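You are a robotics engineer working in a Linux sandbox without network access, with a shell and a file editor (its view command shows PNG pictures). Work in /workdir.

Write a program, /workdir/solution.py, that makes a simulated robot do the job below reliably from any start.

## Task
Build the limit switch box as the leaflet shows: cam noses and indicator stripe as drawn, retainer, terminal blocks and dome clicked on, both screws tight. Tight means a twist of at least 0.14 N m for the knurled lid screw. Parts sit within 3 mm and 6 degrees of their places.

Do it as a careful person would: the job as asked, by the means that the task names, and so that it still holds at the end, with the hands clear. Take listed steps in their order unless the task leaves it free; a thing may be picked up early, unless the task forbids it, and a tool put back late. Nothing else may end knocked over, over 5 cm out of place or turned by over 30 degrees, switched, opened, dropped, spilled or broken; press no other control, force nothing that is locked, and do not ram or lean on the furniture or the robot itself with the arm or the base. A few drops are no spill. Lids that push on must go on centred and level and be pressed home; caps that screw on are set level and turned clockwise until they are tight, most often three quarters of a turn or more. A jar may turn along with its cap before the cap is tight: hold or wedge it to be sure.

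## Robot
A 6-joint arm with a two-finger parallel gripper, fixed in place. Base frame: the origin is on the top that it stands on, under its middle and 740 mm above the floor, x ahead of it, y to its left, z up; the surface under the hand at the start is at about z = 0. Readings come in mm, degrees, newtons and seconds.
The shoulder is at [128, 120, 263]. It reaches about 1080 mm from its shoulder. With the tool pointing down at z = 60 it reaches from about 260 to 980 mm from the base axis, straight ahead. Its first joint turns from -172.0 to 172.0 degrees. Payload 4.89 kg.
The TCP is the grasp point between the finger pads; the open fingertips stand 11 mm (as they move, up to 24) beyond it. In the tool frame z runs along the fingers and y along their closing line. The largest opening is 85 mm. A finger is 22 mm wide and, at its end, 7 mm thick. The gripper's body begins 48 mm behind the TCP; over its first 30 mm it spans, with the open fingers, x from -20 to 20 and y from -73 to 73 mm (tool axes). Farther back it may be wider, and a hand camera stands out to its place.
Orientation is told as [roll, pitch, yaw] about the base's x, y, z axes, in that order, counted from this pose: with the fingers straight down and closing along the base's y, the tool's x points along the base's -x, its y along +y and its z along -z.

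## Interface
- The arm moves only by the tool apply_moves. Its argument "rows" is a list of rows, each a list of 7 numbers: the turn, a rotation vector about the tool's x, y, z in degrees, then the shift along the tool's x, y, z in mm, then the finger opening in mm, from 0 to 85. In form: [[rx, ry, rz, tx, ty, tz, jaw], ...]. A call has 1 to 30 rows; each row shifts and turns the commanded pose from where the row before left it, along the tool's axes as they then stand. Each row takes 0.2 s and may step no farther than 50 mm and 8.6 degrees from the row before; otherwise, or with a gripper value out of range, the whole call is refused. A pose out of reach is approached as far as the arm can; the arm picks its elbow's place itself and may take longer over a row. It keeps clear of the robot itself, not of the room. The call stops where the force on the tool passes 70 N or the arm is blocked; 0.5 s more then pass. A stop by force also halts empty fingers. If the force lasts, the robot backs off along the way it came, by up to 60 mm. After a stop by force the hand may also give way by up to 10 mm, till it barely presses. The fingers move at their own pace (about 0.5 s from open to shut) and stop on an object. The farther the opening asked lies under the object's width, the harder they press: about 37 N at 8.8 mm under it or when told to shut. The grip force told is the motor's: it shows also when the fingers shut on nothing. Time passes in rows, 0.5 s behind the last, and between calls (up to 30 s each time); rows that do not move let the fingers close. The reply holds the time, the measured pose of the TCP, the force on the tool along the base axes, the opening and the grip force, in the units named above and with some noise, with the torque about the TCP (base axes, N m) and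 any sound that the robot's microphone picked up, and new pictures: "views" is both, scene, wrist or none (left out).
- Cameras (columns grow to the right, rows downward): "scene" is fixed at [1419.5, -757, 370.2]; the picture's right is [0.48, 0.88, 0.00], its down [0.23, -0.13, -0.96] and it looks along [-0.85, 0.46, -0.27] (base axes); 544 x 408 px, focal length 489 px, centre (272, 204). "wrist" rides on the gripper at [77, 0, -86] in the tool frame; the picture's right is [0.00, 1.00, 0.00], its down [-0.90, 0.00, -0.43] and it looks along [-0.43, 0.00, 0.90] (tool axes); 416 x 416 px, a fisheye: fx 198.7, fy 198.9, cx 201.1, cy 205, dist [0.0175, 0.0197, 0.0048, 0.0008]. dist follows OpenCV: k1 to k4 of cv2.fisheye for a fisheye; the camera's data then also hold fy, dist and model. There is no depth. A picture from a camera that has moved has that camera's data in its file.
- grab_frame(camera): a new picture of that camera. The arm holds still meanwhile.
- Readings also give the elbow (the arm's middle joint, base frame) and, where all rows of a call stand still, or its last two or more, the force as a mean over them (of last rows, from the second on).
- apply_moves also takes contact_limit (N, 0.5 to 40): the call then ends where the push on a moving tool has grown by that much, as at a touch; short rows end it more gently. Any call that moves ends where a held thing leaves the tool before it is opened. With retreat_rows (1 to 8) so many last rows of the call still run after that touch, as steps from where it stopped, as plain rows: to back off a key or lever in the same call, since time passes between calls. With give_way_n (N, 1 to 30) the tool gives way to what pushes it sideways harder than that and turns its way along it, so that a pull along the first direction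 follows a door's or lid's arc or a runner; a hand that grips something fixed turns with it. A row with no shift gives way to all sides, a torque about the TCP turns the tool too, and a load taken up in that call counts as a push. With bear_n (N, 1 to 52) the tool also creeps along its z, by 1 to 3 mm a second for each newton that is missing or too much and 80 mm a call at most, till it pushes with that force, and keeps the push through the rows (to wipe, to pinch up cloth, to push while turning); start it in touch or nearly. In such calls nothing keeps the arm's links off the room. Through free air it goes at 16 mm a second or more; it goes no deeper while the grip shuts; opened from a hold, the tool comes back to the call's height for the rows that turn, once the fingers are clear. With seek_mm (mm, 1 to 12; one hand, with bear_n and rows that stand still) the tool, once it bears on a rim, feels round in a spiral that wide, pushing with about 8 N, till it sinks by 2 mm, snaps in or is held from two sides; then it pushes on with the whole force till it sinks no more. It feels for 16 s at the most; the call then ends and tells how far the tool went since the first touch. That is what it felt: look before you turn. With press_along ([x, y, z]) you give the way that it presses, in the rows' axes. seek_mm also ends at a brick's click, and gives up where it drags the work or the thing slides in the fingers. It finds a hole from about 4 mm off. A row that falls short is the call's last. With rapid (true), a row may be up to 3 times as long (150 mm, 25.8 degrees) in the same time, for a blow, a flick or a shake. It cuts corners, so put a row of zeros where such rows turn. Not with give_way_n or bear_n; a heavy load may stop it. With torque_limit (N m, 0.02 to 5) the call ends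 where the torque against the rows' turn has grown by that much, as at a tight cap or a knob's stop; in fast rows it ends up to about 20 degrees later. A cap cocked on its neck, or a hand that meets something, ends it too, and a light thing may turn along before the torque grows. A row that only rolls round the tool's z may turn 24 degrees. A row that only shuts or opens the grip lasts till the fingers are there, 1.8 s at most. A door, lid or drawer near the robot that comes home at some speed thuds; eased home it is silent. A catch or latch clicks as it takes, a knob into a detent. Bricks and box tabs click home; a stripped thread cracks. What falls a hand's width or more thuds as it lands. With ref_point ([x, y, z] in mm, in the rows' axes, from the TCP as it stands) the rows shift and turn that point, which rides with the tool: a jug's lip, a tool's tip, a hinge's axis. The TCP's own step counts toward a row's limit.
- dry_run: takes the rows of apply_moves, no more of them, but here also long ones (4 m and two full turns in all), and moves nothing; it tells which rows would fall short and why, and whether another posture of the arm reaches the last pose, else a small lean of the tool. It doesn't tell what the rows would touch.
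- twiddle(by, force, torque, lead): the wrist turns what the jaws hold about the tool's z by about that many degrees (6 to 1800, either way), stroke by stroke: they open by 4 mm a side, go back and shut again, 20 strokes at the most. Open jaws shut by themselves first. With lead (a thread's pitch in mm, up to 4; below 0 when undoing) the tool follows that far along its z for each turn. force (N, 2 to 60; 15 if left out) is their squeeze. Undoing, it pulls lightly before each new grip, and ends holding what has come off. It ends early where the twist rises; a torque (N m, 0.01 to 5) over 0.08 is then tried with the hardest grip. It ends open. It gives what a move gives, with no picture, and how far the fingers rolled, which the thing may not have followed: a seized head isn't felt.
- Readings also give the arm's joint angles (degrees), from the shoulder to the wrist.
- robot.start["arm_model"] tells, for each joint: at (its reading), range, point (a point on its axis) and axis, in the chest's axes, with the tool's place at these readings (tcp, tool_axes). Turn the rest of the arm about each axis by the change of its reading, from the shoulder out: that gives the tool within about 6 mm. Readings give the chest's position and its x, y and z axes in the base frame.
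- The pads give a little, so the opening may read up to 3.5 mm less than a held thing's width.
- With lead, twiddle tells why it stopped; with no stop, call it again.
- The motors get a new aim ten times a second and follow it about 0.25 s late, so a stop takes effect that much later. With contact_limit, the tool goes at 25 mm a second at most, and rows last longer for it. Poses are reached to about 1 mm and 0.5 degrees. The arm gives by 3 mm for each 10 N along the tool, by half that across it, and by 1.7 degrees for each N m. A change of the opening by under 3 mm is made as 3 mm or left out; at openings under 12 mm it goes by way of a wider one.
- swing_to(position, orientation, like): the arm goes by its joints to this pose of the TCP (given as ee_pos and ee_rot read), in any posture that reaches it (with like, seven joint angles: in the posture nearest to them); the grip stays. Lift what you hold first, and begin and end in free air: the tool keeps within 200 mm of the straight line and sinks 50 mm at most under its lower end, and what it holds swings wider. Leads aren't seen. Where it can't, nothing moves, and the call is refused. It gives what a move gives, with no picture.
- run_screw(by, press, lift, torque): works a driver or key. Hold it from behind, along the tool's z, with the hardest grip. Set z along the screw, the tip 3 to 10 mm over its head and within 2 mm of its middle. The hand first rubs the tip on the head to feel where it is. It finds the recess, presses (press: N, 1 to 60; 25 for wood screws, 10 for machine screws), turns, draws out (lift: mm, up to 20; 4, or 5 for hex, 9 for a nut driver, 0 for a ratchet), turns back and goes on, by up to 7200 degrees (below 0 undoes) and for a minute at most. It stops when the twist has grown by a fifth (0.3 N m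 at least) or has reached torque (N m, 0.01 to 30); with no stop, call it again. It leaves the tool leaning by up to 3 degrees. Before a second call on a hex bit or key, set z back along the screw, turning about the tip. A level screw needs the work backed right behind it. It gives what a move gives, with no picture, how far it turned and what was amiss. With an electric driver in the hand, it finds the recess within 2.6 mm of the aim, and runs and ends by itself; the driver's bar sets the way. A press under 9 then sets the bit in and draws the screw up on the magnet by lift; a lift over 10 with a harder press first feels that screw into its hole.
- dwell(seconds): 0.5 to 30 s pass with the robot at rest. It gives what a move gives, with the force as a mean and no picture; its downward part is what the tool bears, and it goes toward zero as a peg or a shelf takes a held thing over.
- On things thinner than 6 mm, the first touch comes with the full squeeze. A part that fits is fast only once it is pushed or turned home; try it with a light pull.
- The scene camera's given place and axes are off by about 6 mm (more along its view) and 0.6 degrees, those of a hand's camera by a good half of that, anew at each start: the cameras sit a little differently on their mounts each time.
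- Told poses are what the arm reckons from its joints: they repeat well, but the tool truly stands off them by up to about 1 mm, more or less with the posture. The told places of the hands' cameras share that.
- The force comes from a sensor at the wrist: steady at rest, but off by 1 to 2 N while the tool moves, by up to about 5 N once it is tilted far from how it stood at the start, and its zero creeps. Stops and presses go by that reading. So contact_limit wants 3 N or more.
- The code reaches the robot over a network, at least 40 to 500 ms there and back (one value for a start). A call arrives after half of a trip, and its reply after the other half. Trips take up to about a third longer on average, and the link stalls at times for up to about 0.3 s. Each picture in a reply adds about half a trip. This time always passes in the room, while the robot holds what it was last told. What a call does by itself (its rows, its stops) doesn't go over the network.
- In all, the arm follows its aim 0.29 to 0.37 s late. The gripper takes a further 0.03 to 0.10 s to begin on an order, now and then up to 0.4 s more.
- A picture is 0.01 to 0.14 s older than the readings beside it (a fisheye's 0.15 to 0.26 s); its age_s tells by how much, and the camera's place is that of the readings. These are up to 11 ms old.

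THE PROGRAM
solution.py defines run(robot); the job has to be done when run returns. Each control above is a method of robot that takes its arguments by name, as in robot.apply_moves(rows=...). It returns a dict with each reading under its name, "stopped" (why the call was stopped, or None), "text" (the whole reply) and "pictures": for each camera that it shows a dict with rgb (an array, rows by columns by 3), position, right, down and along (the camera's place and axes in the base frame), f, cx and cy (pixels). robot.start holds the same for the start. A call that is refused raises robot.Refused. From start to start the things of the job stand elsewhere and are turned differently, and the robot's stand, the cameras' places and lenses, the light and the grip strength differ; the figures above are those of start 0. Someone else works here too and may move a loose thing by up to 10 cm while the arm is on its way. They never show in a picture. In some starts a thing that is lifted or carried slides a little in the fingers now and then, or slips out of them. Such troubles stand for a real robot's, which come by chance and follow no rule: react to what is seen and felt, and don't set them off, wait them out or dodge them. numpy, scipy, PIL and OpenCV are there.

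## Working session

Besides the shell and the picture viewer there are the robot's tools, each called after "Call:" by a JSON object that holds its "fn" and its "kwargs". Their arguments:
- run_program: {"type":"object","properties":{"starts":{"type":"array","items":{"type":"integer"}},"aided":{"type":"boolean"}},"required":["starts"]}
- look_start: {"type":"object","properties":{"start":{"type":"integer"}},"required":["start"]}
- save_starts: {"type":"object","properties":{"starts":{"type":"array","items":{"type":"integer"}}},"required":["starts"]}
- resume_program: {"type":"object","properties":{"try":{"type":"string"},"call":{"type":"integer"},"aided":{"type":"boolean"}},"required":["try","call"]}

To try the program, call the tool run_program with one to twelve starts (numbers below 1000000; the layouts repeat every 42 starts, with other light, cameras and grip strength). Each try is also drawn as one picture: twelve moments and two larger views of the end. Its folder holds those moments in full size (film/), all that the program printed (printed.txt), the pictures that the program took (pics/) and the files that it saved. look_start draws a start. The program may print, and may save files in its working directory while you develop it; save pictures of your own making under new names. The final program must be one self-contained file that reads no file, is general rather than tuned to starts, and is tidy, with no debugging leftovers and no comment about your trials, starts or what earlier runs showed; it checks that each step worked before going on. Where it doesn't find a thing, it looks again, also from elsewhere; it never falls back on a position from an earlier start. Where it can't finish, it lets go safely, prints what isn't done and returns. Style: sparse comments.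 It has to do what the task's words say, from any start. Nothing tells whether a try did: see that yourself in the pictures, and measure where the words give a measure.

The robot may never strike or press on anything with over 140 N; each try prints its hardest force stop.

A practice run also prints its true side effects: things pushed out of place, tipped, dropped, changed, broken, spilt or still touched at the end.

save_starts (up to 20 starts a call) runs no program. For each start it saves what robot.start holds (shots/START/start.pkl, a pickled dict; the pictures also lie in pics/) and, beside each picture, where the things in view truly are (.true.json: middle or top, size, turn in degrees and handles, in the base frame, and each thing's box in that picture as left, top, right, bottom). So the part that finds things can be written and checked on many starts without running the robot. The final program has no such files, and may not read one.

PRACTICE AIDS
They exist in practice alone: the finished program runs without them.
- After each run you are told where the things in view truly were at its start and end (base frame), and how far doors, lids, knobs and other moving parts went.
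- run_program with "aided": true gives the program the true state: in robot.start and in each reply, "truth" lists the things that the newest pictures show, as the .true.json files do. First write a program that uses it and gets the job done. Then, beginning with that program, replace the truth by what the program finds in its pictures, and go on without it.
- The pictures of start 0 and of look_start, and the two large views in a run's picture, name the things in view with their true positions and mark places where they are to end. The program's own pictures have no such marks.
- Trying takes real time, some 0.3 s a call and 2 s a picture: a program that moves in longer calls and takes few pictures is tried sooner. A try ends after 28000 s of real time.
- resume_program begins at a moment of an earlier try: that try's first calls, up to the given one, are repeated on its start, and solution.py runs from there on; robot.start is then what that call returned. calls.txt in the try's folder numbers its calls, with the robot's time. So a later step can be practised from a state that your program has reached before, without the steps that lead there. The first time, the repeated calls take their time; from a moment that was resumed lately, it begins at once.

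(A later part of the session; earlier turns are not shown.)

```bash
cd /workdir; cat src/25_reach.py src/30_arm.py src/50_grasp.py
```

```text
# ---------------------------------------------------------------- reach and free space

SHOULDER = np.array([60.0, 0.0, 263.0])
UPPER_ARM, FOREARM, WRIST_SIDE, WRIST_LINK, HAND_LENGTH = 425.0, 392.0, 134.0, 100.0, 242.0
MAST_BEARING = -107.0
LINK_RADII = np.repeat([60, 50, 56, 39, 41, 41, 42], [2, 10, 5, 12, 5, 4, 4])


def posture(tools):
    """For a stack of tool poses: which are in reach, the first and last joint's angles, and points in the links."""
    pointing = tools[:, :3, 2]
    wrist = tools[:, :3, 3] - HAND_LENGTH * pointing - SHOULDER
    radius = np.hypot(wrist[:, 0], wrist[:, 1])
    first = np.arctan2(wrist[:, 1], wrist[:, 0]) - np.arcsin(np.minimum(WRIST_SIDE / radius, 1))
    ahead = np.c_[np.cos(first), np.sin(first), 0 * first]
    side = np.cross(EZ, ahead)
    link = unit(np.cross(pointing, side))
    bend = wrist - WRIST_LINK * link
    out, up = (bend * ahead).sum(1), bend[:, 2]
    span = np.hypot(out, up)
    cosine = (span ** 2 + UPPER_ARM ** 2 - FOREARM ** 2) / (2 * span * UPPER_ARM)
    rise = np.arctan2(up, out) + np.arccos(np.clip(cosine, -1, 1))
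    elbow = UPPER_ARM * (np.cos(rise)[:, None] * ahead + np.sin(rise)[:, None] * EZ)
    across = tools[:, :3, 0]
    last = np.degrees(np.arctan2((np.cross(across, link) * pointing).sum(1), -(link * across).sum(1)))
    inner = bend - 127 * side
    runs = [(130 * side, 158 * side, 2), (0.1 * elbow + 138 * side, 0.94 * elbow + 138 * side, 10),
            (elbow + 150 * side, elbow + 27 * side, 5), (elbow + 7 * side, inner, 12), (inner - 20 * side, bend, 5),
            (bend - 20 * link, wrist - 20 * link, 4), (wrist - 20 * pointing, wrist + 70 * pointing, 4)]
    links = np.concatenate([np.linspace(a, b, n, axis=1) for a, b, n in runs], axis=1) + SHOULDER
    in_reach = (span < 812) & (span > 157) & (radius > 190) & (np.abs(last) < 168) & (np.degrees(first) > MAST_BEARING)
    return in_reach, np.degrees(first), last, links


def pointing_down(position, yaw=0.0, lean=0.0):
    """A tool pose; a positive lean, about the closing line, lifts the camera's side."""
    return flat(*position, yaw) @ spin(EY, lean) @ DOWN


def bearing_of(point):
    return np.degrees(np.arctan2(point[1] - SHOULDER[1], point[0] - SHOULDER[0]))


def around_base(bearing, radius, z):
    angle = np.radians(bearing)
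    return np.array([SHOULDER[0] + radius * np.cos(angle), SHOULDER[1] + radius * np.sin(angle), z])


def sweep(start, goal):
    """Poses, a third of a row apart, that swing round the base and keep the last joint within its range."""
    ends = []
    for tool, _, first, last in zip((start, goal), *posture(np.array([start, goal]))[:3]):
        wrist = tool[:3, 3] - HAND_LENGTH * tool[:3, 2]
        swing = unit(np.cross(tool[:3, 2], EZ)) * tilt_of(tool @ DOWN)
        twist = first - last + wrap(yaw_of(frame(turn=-swing) @ tool @ DOWN) - first + last)
        ends.append([bearing_of(wrist), np.linalg.norm((wrist - SHOULDER)[:2]), tool[2, 3], twist, *swing])

    def between(n):
        values = np.linspace(*ends, n + 1)
        tools = np.tile(np.eye(4), (n + 1, 1, 1))
        turn = Rotation.from_rotvec(values[:, 4:], degrees=True) * Rotation.from_rotvec(values[:, 3:4] * EZ, True)
        tools[:, :3, :3] = turn.as_matrix() @ DOWN[:3, :3]
        tools[:, :3, 3] = around_base(*values[:, :3].T).T + HAND_LENGTH * tools[:, :3, 2] * [1, 1, 0]
        return tools

    rough = between(6)
    rows = 6 * np.max([apart(a, b) for a, b in zip(rough, rough[1:])] / np.array([47, 8.1]))
    return between(3 * max(1, int(np.ceil(rows))))


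ROBOT_BODY = (Shape().prism(rect(280, 356, x=13, y=-41), 68, 100, 0).prism(circle(80, 60), 100, 330, 0)
              .prism(circle(120), 0, 68, 0))


class Room:
    """Heights of all that stands on the table, widened by margins for the fingers, for travel and for the links."""
    CELL, CORNER, SIZE = 2.0, np.array([-400.0, -1250.0]), (1250, 850)
    UNSEEN_HEIGHT = 45.0

    def __init__(self, things, leaflet=None):
        self.leaflet = leaflet
        heights = self.paint([(ROBOT_BODY, np.eye(4)), *things])
        self.wide = np.kron(widened(widened(heights, 3)[2::5, 2::5], 4), np.ones((5, 5), np.float32))
        if leaflet is not None:
            heights = np.maximum(heights, widened(self.paint([(LEAFLET_BULK, leaflet)]), 2))
        self.tight = widened(heights, 1)
        self.roomy = widened(self.tight, 4)

    def paint(self, things):
        heights = np.zeros(self.SIZE, np.float32)
        pieces = [carry(pose, corners) for shape, pose in things for corners in shape.corners]
        for piece in sorted(pieces, key=lambda corners: corners[:, 2].max()):
            outline = np.round(hull((piece[:, :2] - self.CORNER) / self.CELL) * 16).astype(np.int32)
            cv2.fillConvexPoly(heights, outline, float(piece[:, 2].max() + 2), shift=4)
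        return heights

    def height(self, layer, points):
        cells = np.round((points[..., :2] - self.CORNER) / self.CELL).astype(int)
        return layer[np.clip(cells[..., 1], 0, self.SIZE[0] - 1), np.clip(cells[..., 0], 0, self.SIZE[1] - 1)]

    def clearance(self, tools, points, layer, floor=0.0):
        """How high the lowest of these tool-frame points stays over the things, for each tool pose."""
        world = points @ tools[:, :3, :3].transpose(0, 2, 1) + tools[:, None, :3, 3]
        return (world[..., 2] - np.maximum(self.height(layer, world), floor)).min(1)

    def arm_fits(self, tools):
        in_reach, _, _, links = posture(tools)
        over = links[..., 2] - self.height(self.wide, links) - LINK_RADII
        fits = in_reach & (over[:, 5:] > 6).all(1)
        if self.leaflet is not None:
            local = carry(inv(self.leaflet @ BOARD), links) - [0, BOARD_SIZE[1] / 2, -2.5]
            beside = np.maximum(np.abs(local) - [*BOARD_SIZE / 2, 2.5], 0)
            fits &= (np.linalg.norm(beside, axis=2) > LINK_RADII + 11).all(1)
        return fits

    def route(self, start, goal, points):
        """Poses that lead up from the start, across and down to the goal; None where there is no free way."""
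        lowest = max(start[2, 3], goal[2, 3])
        for height in (lowest, *np.arange(lowest + 15, max(460, lowest + 100), 20)):
            up, down = self.climb(start, height), self.climb(goal, height)
            if up and down:
                corners = up + down[::-1]
                legs = [sweep(a, b) for a, b in zip(corners, corners[1:])]
                tools = np.concatenate(legs)
                if (self.arm_fits(tools[1:]).all()
                        and self.clearance(tools, points, self.roomy, self.UNSEEN_HEIGHT).min() > 8):
                    return [up[0], *(tool for leg in legs for tool in leg[3::3]), goal]
        return None

    def climb(self, tool, height):
        """Straight up as far as the arm reaches, then up and toward the middle of its reach."""
        straight = np.array([raised(tool, rise) for rise in np.linspace(0, height - tool[2, 3], 12)])
        in_reach = posture(straight)[0]
        if in_reach[1:].all():
            return [straight[-1]]
        inward = around_base(bearing_of(tool[:3, 3]), 560, tool[2, 3]) - tool[:3, 3]
        pulled = np.array([frame(inward * share) @ straight[-1] for share in np.linspace(0.05, 1, 20)])
        fits = self.arm_fits(pulled)
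        return [straight[np.argmin(in_reach[1:])], pulled[fits.argmax()]] if fits.any() else None


# ---------------------------------------------------------------- the arm

STILL = [0.0] * 6


class Arm:
    """Keeps track of the commanded pose and turns poses into rows."""

    def __init__(self, robot):
        self.robot = robot
        self.mount, self.camera_offsets = np.eye(4), []
        self.read(robot.start)
        self.aim, self.doubt, self.jaw = self.pose.copy(), 0.3, 85.0

    def read(self, reply):
        self.reply = reply
        self.pose = placed(DOWN, reply["ee_pos"])
        self.pose[:3, :3] = Rotation.from_euler("xyz", reply["ee_rot"], degrees=True).as_matrix() @ DOWN[:3, :3]
        self.opening, self.stopped = reply["opening"], reply["stopped"]
        self.force = np.array(reply.get("mean force", reply["contact_force"]))
        return reply

    def rows(self, path, speed):
        rows, at = [], self.aim
        for goal in path:
            distance, angle = apart(at, goal)
            turn = turn_of(inv(at) @ goal)
            n = int(np.ceil(max(distance / (0.2 * speed), angle / 8.5) - 1e-4))
            shift = (goal[:3, 3] - at[:3, 3]) / max(n, 1)
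            for _ in range(n):
                rows.append([*(turn / n), *(shift @ at[:3, :3])])
                at = placed(at @ frame(turn=turn / n), at[:3, 3] + shift)
        return rows

    def send(self, rows, **options):
        return self.read(self.robot.apply_moves(rows=[[*map(float, row), self.jaw] for row in rows], **options))

    def move(self, *path, speed=248, settle=0, **options):
        """Follows the poses; tells whether it got to the last one."""
        rows = self.rows(path, speed) + [STILL] * settle
        turning = any(apart(self.aim, goal)[1] > 0.5 for goal in path)
        for first in range(0, len(rows), 30):
            self.send(rows[first:first + 30], **options)
            if self.stopped:
                self.lose_aim(turning)
                return False
        self.aim = path[-1].copy()
        if settle and not options:
            self.learn_aim()
        return True

    def lose_aim(self, turned=True):
        self.aim, self.doubt = placed(self.pose if turned else self.aim, self.pose[:3, 3]), 1.0

    def learn_aim(self):
        """At rest in free air, the measured pose tells where the commanded one lies."""
        distance, angle = apart(self.aim, self.pose)
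        if distance > 1.6 or angle > 0.9:
            self.aim, self.doubt = self.pose.copy(), 0.4
        else:
            gain = self.doubt ** 2 / (self.doubt ** 2 + 0.4 ** 2)
            self.aim[:3, 3] += gain * (self.pose[:3, 3] - self.aim[:3, 3])
            self.doubt = max(0.15, self.doubt * np.sqrt(1 - gain))

    def reach(self, *path, speed=248):
        """Like move, but comes to rest at the last pose and corrects what is left over."""
        arrived = self.move(*path, speed=speed, settle=3)
        distance, angle = apart(self.pose, path[-1])
        if arrived and (distance > 1.6 or angle > 0.9):
            arrived = self.move(path[-1], speed=speed, settle=3)
        return arrived

    def grip(self, opening):
        self.jaw = float(np.clip(opening, 0, 85))
        self.send([STILL] * 3)

    def look(self):
        picture = self.robot.grab_frame(camera="wrist")["pictures"]["wrist"]
        told = frame(picture["position"])
        axes = np.column_stack([picture[key] for key in ("right", "down", "along")])
        told[:3, :3] = Rotation.from_matrix(axes).as_matrix()
        # The told camera and tool poses differ by a steady shift; the camera's is the later reading.
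        tool = told @ inv(CAMERA)
        self.camera_offsets.append(tool[:3, 3] - self.pose[:3, 3])
        tool[:3, 3] -= np.median(self.camera_offsets[-25:], axis=0)
        return View(picture, tool, self.opening, self.mount)


# ---------------------------------------------------------------- grasps

@dataclasses.dataclass(eq=False)
class Grasp:
    tool: np.ndarray
    width: float
    cost: float = 0.0
    opening: float = 0.0
    end_lean: float = 0.0
    seat: np.ndarray = None


def between_pads(kind, pose, tool, tip):
    """The part's width between pads that end at this depth, and how far off centre it lies."""
    skin = carry(inv(tool) @ pose, kind.shape.skin)
    across = skin[(np.abs(skin[:, 0]) < PAD_HALF_WIDTH + 0.5) & (skin[:, 2] < tip + 0.3), 1]
    return (np.ptp(across), (across.max() + across.min()) / 2) if len(across) else (0.0, 0.0)


def upright_grasp(kind, pose, yaw, height):
    """Fingers straight down, their tips at this height of the part."""
    tool = pointing_down(carry(pose, EZ * height), yaw)
    width, _ = between_pads(kind, pose, tool, 0)
    return Grasp(raised(tool, finger_tip(width)), width)


def leaning_grasp(kind, pose, yaw, lean, end_lean):
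    """Covers most of the part's core, with the pads off the table both at this lean and at the one it ends with."""
    axes = pointing_down(pose[:3, 3], yaw, lean)
    local = inv(axes) @ pose
    corners, core = carry(local, kind.shape.points), carry(local, kind.core)
    places = core[:, 0].mean() + np.arange(-10.0, 11.0)
    tips = np.full(len(places), core[:, 2].max() + 5)
    for angle in np.radians([lean, end_lean]):
        up = np.array([np.sin(angle), 0, -np.cos(angle)])
        floor = (corners @ up).min() + (kind.lowest if local[:3, 2] @ up > 0.99 else 1.5)
        tips = np.minimum(tips, (places * up[0] - PAD_HALF_WIDTH * abs(up[0]) - floor) / np.cos(angle))
    inside = np.minimum(PAD_HALF_WIDTH - np.abs(core[:, 0] - places[:, None]), tips[:, None] - core[:, 2])
    cover = np.clip(inside / 3 + 0.2, 0, 1).mean(1) - 0.003 * np.abs(places - core[:, 0].mean())
    best = cover.argmax()
    tool = axes @ frame((places[best], 0, tips[best]))
    width, offset = between_pads(kind, pose, tool, 0)
    cost = 60 * (1 - cover[best]) + (np.inf if cover[best] < 0.2 or not 0 < width < 76 else 0)
    return Grasp(tool @ frame((0, offset, -finger_tip(width))), width, cost, end_lean=end_lean)


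def lean_when_upright(pose, yaw, lean):
    """The lean that a hand, having taken the part at this yaw and lean, needs to hold it upright."""
    axis = pointing_down((0, 0, 0), yaw, lean)[:3, :3].T @ pose[:3, 2]
    return lean + wrap(np.degrees(np.arctan2(axis[0], -axis[2])) - lean)


def fits_in(room, grasp):
    """Opens the grasp as wide as the neighbours let it and adds the cost of a tight spot; False where none is free."""
    tools = np.array([grasp.tool, raised(grasp.tool, 20), raised(grasp.tool, 40)])
    if not room.arm_fits(tools).all():
        return False
    for extra, cost in ((14, 0), (9, 10), (5, 25)):
        grasp.opening = min(85, round(grasp.width + extra))
        points = hand_points(grasp.opening)
        body = points[points[:, 2] < -30]
        if room.clearance(tools[:1], points, room.tight) > 0.3 and room.clearance(tools[:1], body, room.tight) > 6:
            grasp.cost += cost + 15 * (room.clearance(tools[:1], points, room.roomy)[0] < 0)
            return True
    return False
```

```bash
cd /workdir; cat src/40_find.py src/45_bench.py
```

```text
# ---------------------------------------------------------------- finding the large things

def tones(rgb):
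    """Lightness, and how much greener and bluer than red a colour is, on a log scale."""
    red, green, blue = np.moveaxis(np.log(rgb + 14), -1, 0)
    return np.stack([(red + green + blue) / 3, green - red, blue - red], -1)


def table_tint(views):
    """The table's colour under this light: it is the bluest large thing in view."""
    seen = np.vstack([tones(cv2.blur(view.rgb, (5, 5)))[view.clear & (view.rgb.max(2) < 253)] for view in views])
    seen = seen[(seen[:, 0] > 4.3) & (seen[:, 2] > seen[:, 1] + 0.03)]
    return np.median(seen[seen[:, 2] > 0.7 * np.percentile(seen[:, 2], 85)], axis=0) * [0, 1, 1]


def open_view(view, things=()):
    """The pixels in which neither the robot nor any of these things hides the table."""
    hidden = view.silhouette(ROBOT_BODY, np.eye(4), 2).astype(np.uint8)
    for link, radius in zip(posture(view.tool[None])[3][0, :17], LINK_RADII):
        hidden |= view.ball(link, radius + 15)
    for shape, pose in things:
        hidden |= view.silhouette(shape, pose, 2)
    return view.clear & (hidden == 0)


def blueness(colours, tint):
    """1 where the tones are the table's, 0 where they are not."""
    _, green, blue = np.moveaxis(colours - tint, -1, 0)
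    return np.clip(np.minimum((blue + 0.6 * tint[2]) / 0.06, (0.2 - np.abs(green)) / 0.05), 0, 1)


def paleness(view, tint):
    """1 where the picture is white or grey, -1 where it shows the table, and a little under 0 for other colours."""
    colours = tones(view.smooth)
    light, green, blue = np.moveaxis(colours - tint, -1, 0)
    pale = np.min([(-0.2 - blue) / 0.06, (0.4 * blue - green) / 0.04, (blue + 0.75) / 0.1, light / 0.2 - 20], axis=0)
    return np.clip(pale, -0.2 - 0.8 * blueness(colours, tint), 1).astype(np.float32)


def leaflet_scores(guesses, views, maps, margin):
    """For rows of x, y and yaw: how pale the pictures are within the leaflet's outline and not around it."""
    across, up = np.linspace(-210 + margin, 210 - margin, 5), np.linspace(margin, 305 - margin, 4)
    within = np.vstack([carry(BOARD, [(x, y, 0) for x in across for y in up]), [(x, 190 - margin, 0) for x in across]])
    rim = [(x, 305 + margin, 0) for x in across] + [(s * (210 + margin), y, 0) for s in (1, -1) for y in up]
    around = np.vstack([carry(BOARD, rim), [(x, y, 0) for x in across for y in (-margin, 190 + margin)]])
    points = np.vstack([within, around])
    sign = np.repeat([1, -1], [len(within), len(around)])
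    poses = np.tile(np.eye(4), (len(guesses), 1, 1))
    poses[:, :3, :3] = Rotation.from_rotvec(guesses[:, 2:] * EZ, degrees=True).as_matrix()
    poses[:, :2, 3] = guesses[:, :2]
    world = points @ poses[:, :3, :3].transpose(0, 2, 1) + poses[:, None, :3, 3]
    total = 0
    for view, pale in zip(views, maps):
        values = sample(pale, view.project(world)) * sign
        # The foot hides the surroundings of the board, and the board those of the foot.
        eye = ((view.eye - poses[:, :3, 3])[:, None] @ poses[:, :3, :3])
        hidden = np.zeros(values.shape, bool)
        for plane, depth in ((BOARD, 305), (np.eye(4), 190)):
            start, end = carry(inv(plane), eye), carry(inv(plane), points)
            hit = start + (end - start) * (start[..., 2:] / (start[..., 2:] - end[:, 2:] + 1e-6))
            hidden |= (np.abs(hit[..., 0]) < 210) & (np.abs(hit[..., 1] - depth / 2) < depth / 2)
        total += (values * ((sign > 0) | ~hidden)).sum(1)
    return total


def best_apart(guesses, scores, count, spacing):
    """The best rows of x, y and yaw that differ from each other by the spacing."""
    chosen, left = [], guesses[np.argsort(-scores)]
    while len(left) and len(chosen) < count:
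        chosen.append(left[0])
        left = left[(np.abs(np.c_[left[:, :2] - left[0, :2], wrap(left[:, 2] - left[0, 2])]) > spacing).any(1)]
    return np.array(chosen)


def find_leaflet(views, tint):
    """The leaflet's pose, and a score that is over 0.5 where it is plain to see."""
    pale = [paleness(view, tint) * open_view(view) for view in views]
    guesses = np.array(list(itertools.product(range(100, 1000, 45), range(-900, 800, 45), range(0, 360, 15))), float)
    step = np.array([45, 45, 15])
    for blur, margin, count in ((6, 45, 24), (4, 25, 10), (2, 12, 5), (1, 6, 3)):
        maps = [cv2.GaussianBlur(image, (0, 0), blur) for image in pale]
        chosen = best_apart(guesses, leaflet_scores(guesses, views, maps, margin), count, step * 1.5)
        step = step / 2.5
        guesses = (chosen[:, None] + np.array(list(itertools.product(range(-3, 4), repeat=3))) * step).reshape(-1, 3)
    fits = []
    for (x, y, yaw), fill in zip(chosen, leaflet_scores(chosen, views, maps, margin) / len(views)):
        pose = refine(LEAFLET, flat(x, y, 0, yaw), views, np.array([10, 10, 0.1, 0, 0, 3]), reaches=(5, 4, 3, 2, 2))
        fits.append((pose, match_score(LEAFLET, pose, views) * np.clip(fill / 15, 0, 1)))
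    return max(fits, key=lambda fit: fit[1])


# ---------------------------------------------------------------- the table seen from above

GROUND_CELL = 2.5
GROUND = np.dstack(np.meshgrid(np.arange(-100, 1200, GROUND_CELL), np.arange(-1100, 900, GROUND_CELL), 6.0))


def sight(eye, points):
    """How well a camera shows these places on the table: 1 when straight down from 400 mm."""
    distance = np.linalg.norm(eye - points, axis=-1)
    steep = (eye[2] - points[..., 2]) / distance
    return np.minimum((steep * 400 / distance) ** 2, 1.5) * (steep > 0.5)


def from_above(views, images, things):
    """The mean of the views' images at each place of the table, and how well that place was seen."""
    total, seen = 0, np.zeros(GROUND.shape[:2])
    for view, image in zip(views, images):
        pixels = view.project(GROUND)
        weight = sight(view.eye, GROUND) * (sample(open_view(view, things).astype(np.float32), pixels) > 0.99)
        total = total + sample(image.astype(np.float32), pixels).reshape(*weight.shape, -1) * weight[..., None]
        seen += weight
    return total / (seen[..., None] + 0.01), seen


def patches(mask):
    count, labels = cv2.connectedComponents(mask.astype(np.uint8))
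    return [labels == label for label in range(1, count)]


def pale_patches(views, tint, things):
    """The poses of large, pale, oblong patches, with x along their length."""
    pale = from_above(views, [paleness(view, tint) for view in views], things)[0][..., 0]
    found = []
    for patch in patches(cv2.morphologyEx((pale > 0.4).astype(np.uint8), cv2.MORPH_OPEN, np.ones((7, 7)))):
        middle, size, angle = cv2.minAreaRect(GROUND[patch][:, :2].astype(np.float32))
        rim = pale[(widened(patch.astype(np.uint8), 12) > 0) & ~patch]
        if 100 < max(size) < 230 and 22 < min(size) < 150 and (rim < -0.5).mean() > 0.15:
            found.append(flat(*middle, 0, angle + 90 * (size[1] > size[0])))
    return found


def contrast(view, tint, things):
    """Per pixel: the tones less those of the surroundings, how far they stand out, and whether that is the table."""
    size = int(8000 / view.eye[2]) * 2 + 1
    shown = open_view(view, things)[..., None].astype(np.float32)
    spread = cv2.blur(np.dstack([view.rgb * shown, shown]), (2 * size,) * 2)
    filled = np.where(shown > 0, view.rgb, spread[..., :3] / (spread[..., 3:] + 1e-4))
    ground = tones(cv2.medianBlur(filled.astype(np.uint8), size).astype(np.float32))
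    difference = tones(view.smooth) - ground
    # Shadows darken the table without changing its hue.
    weighted = difference * [2.5, 6, 6]
    weighted[..., 0] *= np.where(weighted[..., 0] < 0, 0.4, 1)
    return np.dstack([difference, np.minimum(np.linalg.norm(weighted, axis=2), 1), blueness(ground, tint)])


def small_spots(views, tint, things):
    """The outline and colour of each small thing on the table, and how well each place was seen."""
    image, seen = from_above(views, [contrast(view, tint, things) for view in views], things)
    found = []
    for patch in patches(cv2.morphologyEx((image[..., 3] > 0.62).astype(np.uint8), cv2.MORPH_OPEN, np.ones((3, 3)))):
        if 18 < patch.sum() < 1200 and image[patch, 4].mean() > 0.5:
            outline, difference = hull(GROUND[patch][:, :2]), image[patch, :3]
            size = np.linalg.norm(difference, axis=1)
            colour = difference[size > np.percentile(size, 60)].mean(0)
            if np.ptp(outline, axis=0).max() < 170 and (np.linalg.norm(colour[1:]) > 0.18 or colour[0] < -0.5):
                found.append((outline, colour))
    return found, seen


def colour_of(shape, pose, views):
    """The tones of a thing in close pictures, less those of the table around it."""
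    differences = []
    for view in views:
        mask = view.silhouette(shape, pose).astype(np.uint8)
        within = (cv2.erode(mask, np.ones((3, 3))) > 0) & view.clear
        around = (widened(mask, 28) > widened(mask, 14)) & view.clear
        if within.any() and around.any():
            colours = tones(view.smooth)
            ground = colours[around]
            ground = np.median(ground[ground[:, 2] >= np.median(ground[:, 2])], axis=0)
            differences.append(np.median(colours[within], axis=0) - ground)
    return np.mean(differences, axis=0) if differences else np.zeros(3)


FREE = np.array([2, 2, 3, 5, 5, 5])


def best_lie(kind, place, radius, views, screens):
    """How a part of this kind would lie near this place to look like the pictures, and how well it would."""
    fits = []
    for rank, turn in enumerate(kind.rests):
        poses = [frame(place) @ pose for pose in kind.resting(turn)]
        pose, score = locate(kind.shape, poses, views, radius, screens, keep=4)
        fits.append((pose, score - 0.03 * (rank > 0)))
    pose, score = max(fits, key=lambda fit: fit[1])
    # It may lie askew on something else.
    askew = refine(kind.shape, pose, views, FREE, screens, reaches=(5, 4, 3, 2, 1.5))
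    askew_score = match_score(kind.shape, askew, views, screens) - (0.02 if kind is SCREW else 0.12)
    return (askew, askew_score) if askew_score > score else (pose, score)


# ---------------------------------------------------------------- the bench

class Stuck(Exception):
    """The job can't go on."""


class OutOfReach(Stuck):
    """The arm finds no free way to a part."""


@dataclasses.dataclass(eq=False)
class Thing:
    """Something on the table; its kind is None until it has been seen from close by."""
    shape: Shape
    pose: np.ndarray
    kind: Kind = None
    colour: np.ndarray = None
    fixed: bool = False
    score: float = 0.0

    @property
    def middle(self):
        return carry(self.pose, self.shape.middle)

    def beside(self, other):
        return np.linalg.norm((self.middle - other.middle)[:2])


def places_within(pose, length, width, step=25):
    """Places on the table, within the arm's reach, that fill a rectangle about the pose."""
    x, y = np.meshgrid(np.arange(-length / 2, length / 2 + 1, step), np.arange(-width / 2, width / 2 + 1, step))
    places = carry(pose, np.c_[x.ravel(), y.ravel(), np.full(x.size, 6.0)])
    return places[(np.linalg.norm((places - SHOULDER)[:, :2], axis=1) < 1090) & (places[:, 0] > -50)]


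class Bench:
    """What is known of the things on the table, and the ways to look at them."""

    def __init__(self, arm):
        self.arm = arm
        self.things, self.blanks = [], []
        self.leaflet = self.box = self.stand = self.tint = self.latest = None

    def solids(self, *without):
        return [(thing.shape, thing.pose) for thing in self.things if thing not in without]

    def large_solids(self, *without):
        large = [thing for thing in self.things if (thing.fixed or thing.kind in (LID, SHAFT)) and thing not in without]
        return [(LEAFLET, self.leaflet), *((thing.shape, thing.pose) for thing in large)]

    def room(self, *without):
        plate = [(FIXTURE_PLATE, self.box.pose)] if self.box else []
        return Room(self.solids(*without) + plate, self.leaflet)

    def look(self):
        self.latest = self.arm.look()
        return self.latest

    def view_from(self, tool, room):
        """A picture from this pose with open fingers, or None where no way leads there."""
        path = room.route(self.arm.aim, tool, hand_points(85))
        if path is None:
            return None
        self.arm.jaw = 85.0
        return self.look() if self.arm.reach(*path) else None

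    def shows(self, tool, places, solids):
        eye = (tool @ CAMERA)[:3, 3]
        shown = self.latest.would_show(tool, places)
        for shape, pose in [(ROBOT_BODY, np.eye(4)), *solids]:
            shown &= ~shape.hides(carry(inv(pose), places), carry(inv(pose), eye))
        return shown

    def look_around(self):
        """Finds the leaflet without swinging the base, since the upper arm might strike it."""
        first = posture(self.arm.aim[None])[1][0]
        views = []
        for reach, height, turns in ((520, 490, (0, 120, -120)), (360, 600, (-60, 60, 160))):
            position = around_base(first + np.degrees(np.arcsin(WRIST_SIDE / reach)), reach, height)
            self.arm.move(raised(self.arm.aim, max(0, 400 - self.arm.aim[2, 3])))
            for turn in turns:
                self.arm.reach(*sweep(self.arm.aim, pointing_down(position, first + turn))[3::3])
                views.append(self.look())
            self.tint = table_tint(views)
            self.leaflet, score = find_leaflet(views, self.tint)
            if score > 0.55:
                break
        if score < 0.3:
            raise Stuck("the leaflet was not found")
        return views

    def survey(self, places, earlier=(), height=315):
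        """Takes pictures until these places have been seen well from two sides."""
        room, solids = self.room(), self.large_solids()

        def worth(tool):
            return self.shows(tool, places, solids) * np.minimum(1.4 * sight((tool @ CAMERA)[:3, 3], places), 0.5)

        stands = places.mean(0) + shift_grid(420, 84)
        stands = [spot for spot in stands if np.linalg.norm(places - spot, axis=1).min() < 150]
        tools = np.array([pointing_down((*spot[:2], height), bearing_of(spot) + turn)
                          for spot in stands for turn in (-110, -20, 70)])
        tools = tools[room.arm_fits(tools) & (room.clearance(tools, hand_points(85), room.roomy) > 15)]
        gains = np.array([worth(tool) for tool in tools]).reshape(len(tools), len(places))
        need = np.maximum(1 - sum(worth(view.tool) for view in earlier), np.zeros(len(places)))
        views = list(earlier)
        while len(tools) and len(views) < len(earlier) + 12:
            gain = np.minimum(gains, need).sum(1)
            if gain.max() < 3:
                break
            best = (gain / (1500 + np.linalg.norm(tools[:, :3, 3] - self.arm.aim[:3, 3], axis=1))).argmax()
            view = self.view_from(tools[best], room)
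            if view:
                views.append(view)
                need = np.maximum(need - gains[best], 0)
            gains[np.linalg.norm(tools[:, :3, 3] - tools[best, :3, 3], axis=1) < 1] = 0
        return views

    def find_large(self, views, shapes):
        """The best place for each of these shapes among the large pale patches, where it fits well."""
        found = {}
        for patch in pale_patches(views, self.tint, self.large_solids()):
            near = sorted(views, key=lambda view: -sight(view.eye, patch[:3, 3])
                          * self.shows(view.tool, patch[None, :3, 3], self.large_solids())[0])[:3]
            fits = {shape: locate(shape, [patch @ flat(yaw=yaw) @ frame(-shape.middle * [1, 1, 0])
                                          for yaw in (0, -5, 5, 180, 175, 185)], near, 22, [(LEAFLET, self.leaflet)])
                    for shape in (HOUSING, LOADED_STAND, LID.shape)}
            shape = max(fits, key=lambda shape: fits[shape][1])
            if shape in shapes and fits[shape][1] > found.get(shape, (None, 0.33))[1]:
                found[shape] = fits[shape]
        return {shape: pose for shape, (pose, _) in found.items()}

    def find_fixtures(self, views):
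        """Finds the housing and the stand with the shaft in it; returns all pictures taken so far."""
        for length, width, height in ((600, 350, 315), (1100, 700, 380), (1400, 1000, 330)):
            views = self.survey(places_within(self.leaflet @ flat(y=-width / 2), length, width), views, height)
            self.leaflet = refine(LEAFLET, self.leaflet, views, ON_TABLE, reaches=(5, 3, 2))
            found = self.find_large(views, (HOUSING, LOADED_STAND))
            if len(found) == 2:
                self.box, self.stand = Thing(HOUSING, found[HOUSING]), Thing(STAND, found[LOADED_STAND])
                self.box.fixed = self.stand.fixed = True
                self.things += [self.box, self.stand, Thing(SHAFT.shape, self.stand.pose @ SHAFT_IN_STAND, SHAFT)]
                return views
        raise Stuck("the housing or the shaft's stand was not found")

    def calibrate(self):
        """Looks at the housing from all round, for its exact place and the camera's seat."""
        room, views = self.room(), []
        middle = self.box.pose[:3, 3]
        for yaw, lean in ((-135, 0), (-45, 0), (45, 0), (135, 0), (70, -22), (-20, 25), (-110, -22)):
            tools = np.array([pointing_down(middle + EZ * height, bearing_of(middle) - 15 + yaw, lean) @ frame((-35, 0, 0))
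                              for height in (100, 120, 145, 175)])
            tools = tools[room.arm_fits(tools) & (room.clearance(tools, hand_points(85), room.roomy) > 12)]
            views += filter(None, [self.view_from(tool, room) for tool in tools[:1]])
        if len(views) < 4:
            raise Stuck("the housing can't be seen from enough sides")
        pose = calibrate(HOUSING, self.box.pose, views)
        if match_score(HOUSING, pose, views) < 0.45:
            raise Stuck("the housing doesn't look as it should")
        self.box.pose = flat(*pose[:3, 3], yaw_of(pose))

    def take_stock(self, views, around=None):
        """Brings the list of loose things up to date where the pictures show the table well, or just around a thing."""
        if not any(thing.kind is LID for thing in self.things):
            self.things += [Thing(shape, pose, LID) for shape, pose in self.find_large(views, [LID.shape]).items()]
        masked = self.large_solids(around) + ([(around.shape, around.pose)] if around else [])
        spots, seen = small_spots(views, self.tint, masked)
        new = []
        for outline, colour in spots:
            middle = (outline.min(0) + outline.max(0)) / 2
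            new.append(Thing(Shape().prism(outline - middle, 0, 24, 0), flat(*middle), colour=colour))
        old = [thing for thing in self.things if not thing.fixed and thing.kind not in (LID, SHAFT) and thing is not around]
        if around:
            new, old = ([thing for thing in group if thing.beside(around) < reach] for group, reach in ((new, 80), (old, 95)))
        for thing in old:
            same = [spot for spot in new if spot.beside(thing) < 12]
            cell = (thing.middle[:2] - GROUND[0, 0, :2]) / GROUND_CELL
            if same and (thing.kind or around):
                new.remove(same[0])
            elif same or sample(seen.astype(np.float32), cell[None])[0] > 0.3 and not around:
                self.things.remove(thing)
        self.things += new

    def look_closely(self, thing, count=2):
        """Pictures of a thing from close by and from different sides."""
        room, solids, target = self.room(), self.large_solids(thing), thing.middle
        corners = carry(thing.pose, thing.shape.points)
        corners = np.vstack([target, corners[corners[:, :2].argmin(0)], corners[corners[:, :2].argmax(0)]])
        corners[:, 2] = target[2] + 3
        options = list(itertools.product(range(0, 360, 20), (-30, -15, 0, 15, 30, 45), (67, 100, 150, 220)))
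        tools = np.array([pointing_down(target, yaw, lean) @ frame((-55, 0, -back)) for yaw, lean, back in options])
        costs = np.array([0.7 * abs(lean + 12) + 0.5 * back for _, lean, back in options])
        free = room.arm_fits(tools) & (room.clearance(tools, hand_points(85), room.roomy, room.UNSEEN_HEIGHT) > 8)
        tools, costs, views = tools[free], costs[free], []
        costs += 150 * np.array([1 - self.shows(tool, corners, solids).mean() for tool in tools])
        sights = unit((tools @ CAMERA)[:, :3, 3] - target)
        for _ in range(count + 6):
            if len(views) == count or not np.isfinite(costs).any():
                break
            best = (costs + 0.05 * np.abs(posture(tools)[2] - posture(self.arm.aim[None])[2])).argmin()
            view = self.view_from(tools[best], room)
            spread = np.degrees(np.arccos(np.minimum(sights @ sights[best], 1)))
            costs += np.where(spread < 5, np.inf, 2.5 * np.maximum(40 - spread, 0))
            views += [view] if view else []
        return views

    def examine(self, thing, wanted):
        """Works out what a thing is and how it lies; returns the pictures, or nothing where no part fits them."""
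        views = self.look_closely(thing)
        if not views:
            raise OutOfReach(f"the {wanted.name} can't be reached")
        screens, place = self.large_solids(thing), np.r_[thing.middle[:2], self.box.pose[2, 3]]
        if thing.kind:
            fits = {thing.kind: locate(thing.shape, [thing.pose], views, 10, screens, ON_TABLE + [0, 0, 0.5, 0, 0, 0])}
            kinds, radius = [thing.kind] if fits[thing.kind][1] < 0.45 else [], 22
        else:
            fits, radius = {}, np.ptp(thing.shape.points[:, :2], axis=0).max() * 0.4 + 4
            kinds = [kind for kind in SMALL_KINDS if kind is wanted or kind.mismatch(thing.colour) < 2.5]
        for kind in kinds:
            fit = best_lie(kind, place, radius, views, screens)
            fits[kind] = max(fit, fits.get(kind, fit), key=lambda fit: fit[1])
        ratings = {kind: score - 0.04 * max(0, kind.mismatch(colour_of(kind.shape, pose, views)) - 3)
                   for kind, (pose, score) in fits.items()}
        kind = max(ratings, key=ratings.get)
        if ratings[kind] < 0.33:
            return None
        thing.kind, thing.shape, (thing.pose, thing.score) = kind, kind.shape, fits[kind]
        self.take_stock(views, around=thing)
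        return views

    def search(self, place, size=300):
        self.take_stock(self.survey(places_within(frame(place * [1, 1, 0]), size, size), height=280))

    def find(self, kind):
        """A loose part of this kind, freshly seen from close by."""
        def doubt(thing):
            misses = sum(np.linalg.norm((thing.middle - place)[:2]) < 15 for place in self.blanks)
            return 3 * misses + (0 if thing.kind else 0.1 + kind.mismatch(thing.colour))

        searches = [(1080, 680, 315), (1400, 1000, 360), (1100, 750, 240)]
        for _ in range(14):
            thing = min((t for t in self.things if not t.fixed and t.kind in (None, kind)), key=doubt, default=None)
            if searches and (thing is None or doubt(thing) > 13 - 3 * len(searches)):
                length, width, height = searches.pop(0)
                self.take_stock(self.survey(places_within(self.box.pose, length, width), height=height))
            elif thing is None:
                break
            elif not self.examine(thing, kind):
                self.blanks.append(thing.middle)
                self.things.remove(thing)
                self.search(thing.middle)
            elif thing.kind is kind:
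                return thing
        raise OutOfReach(f"the {kind.name} was not found")
```

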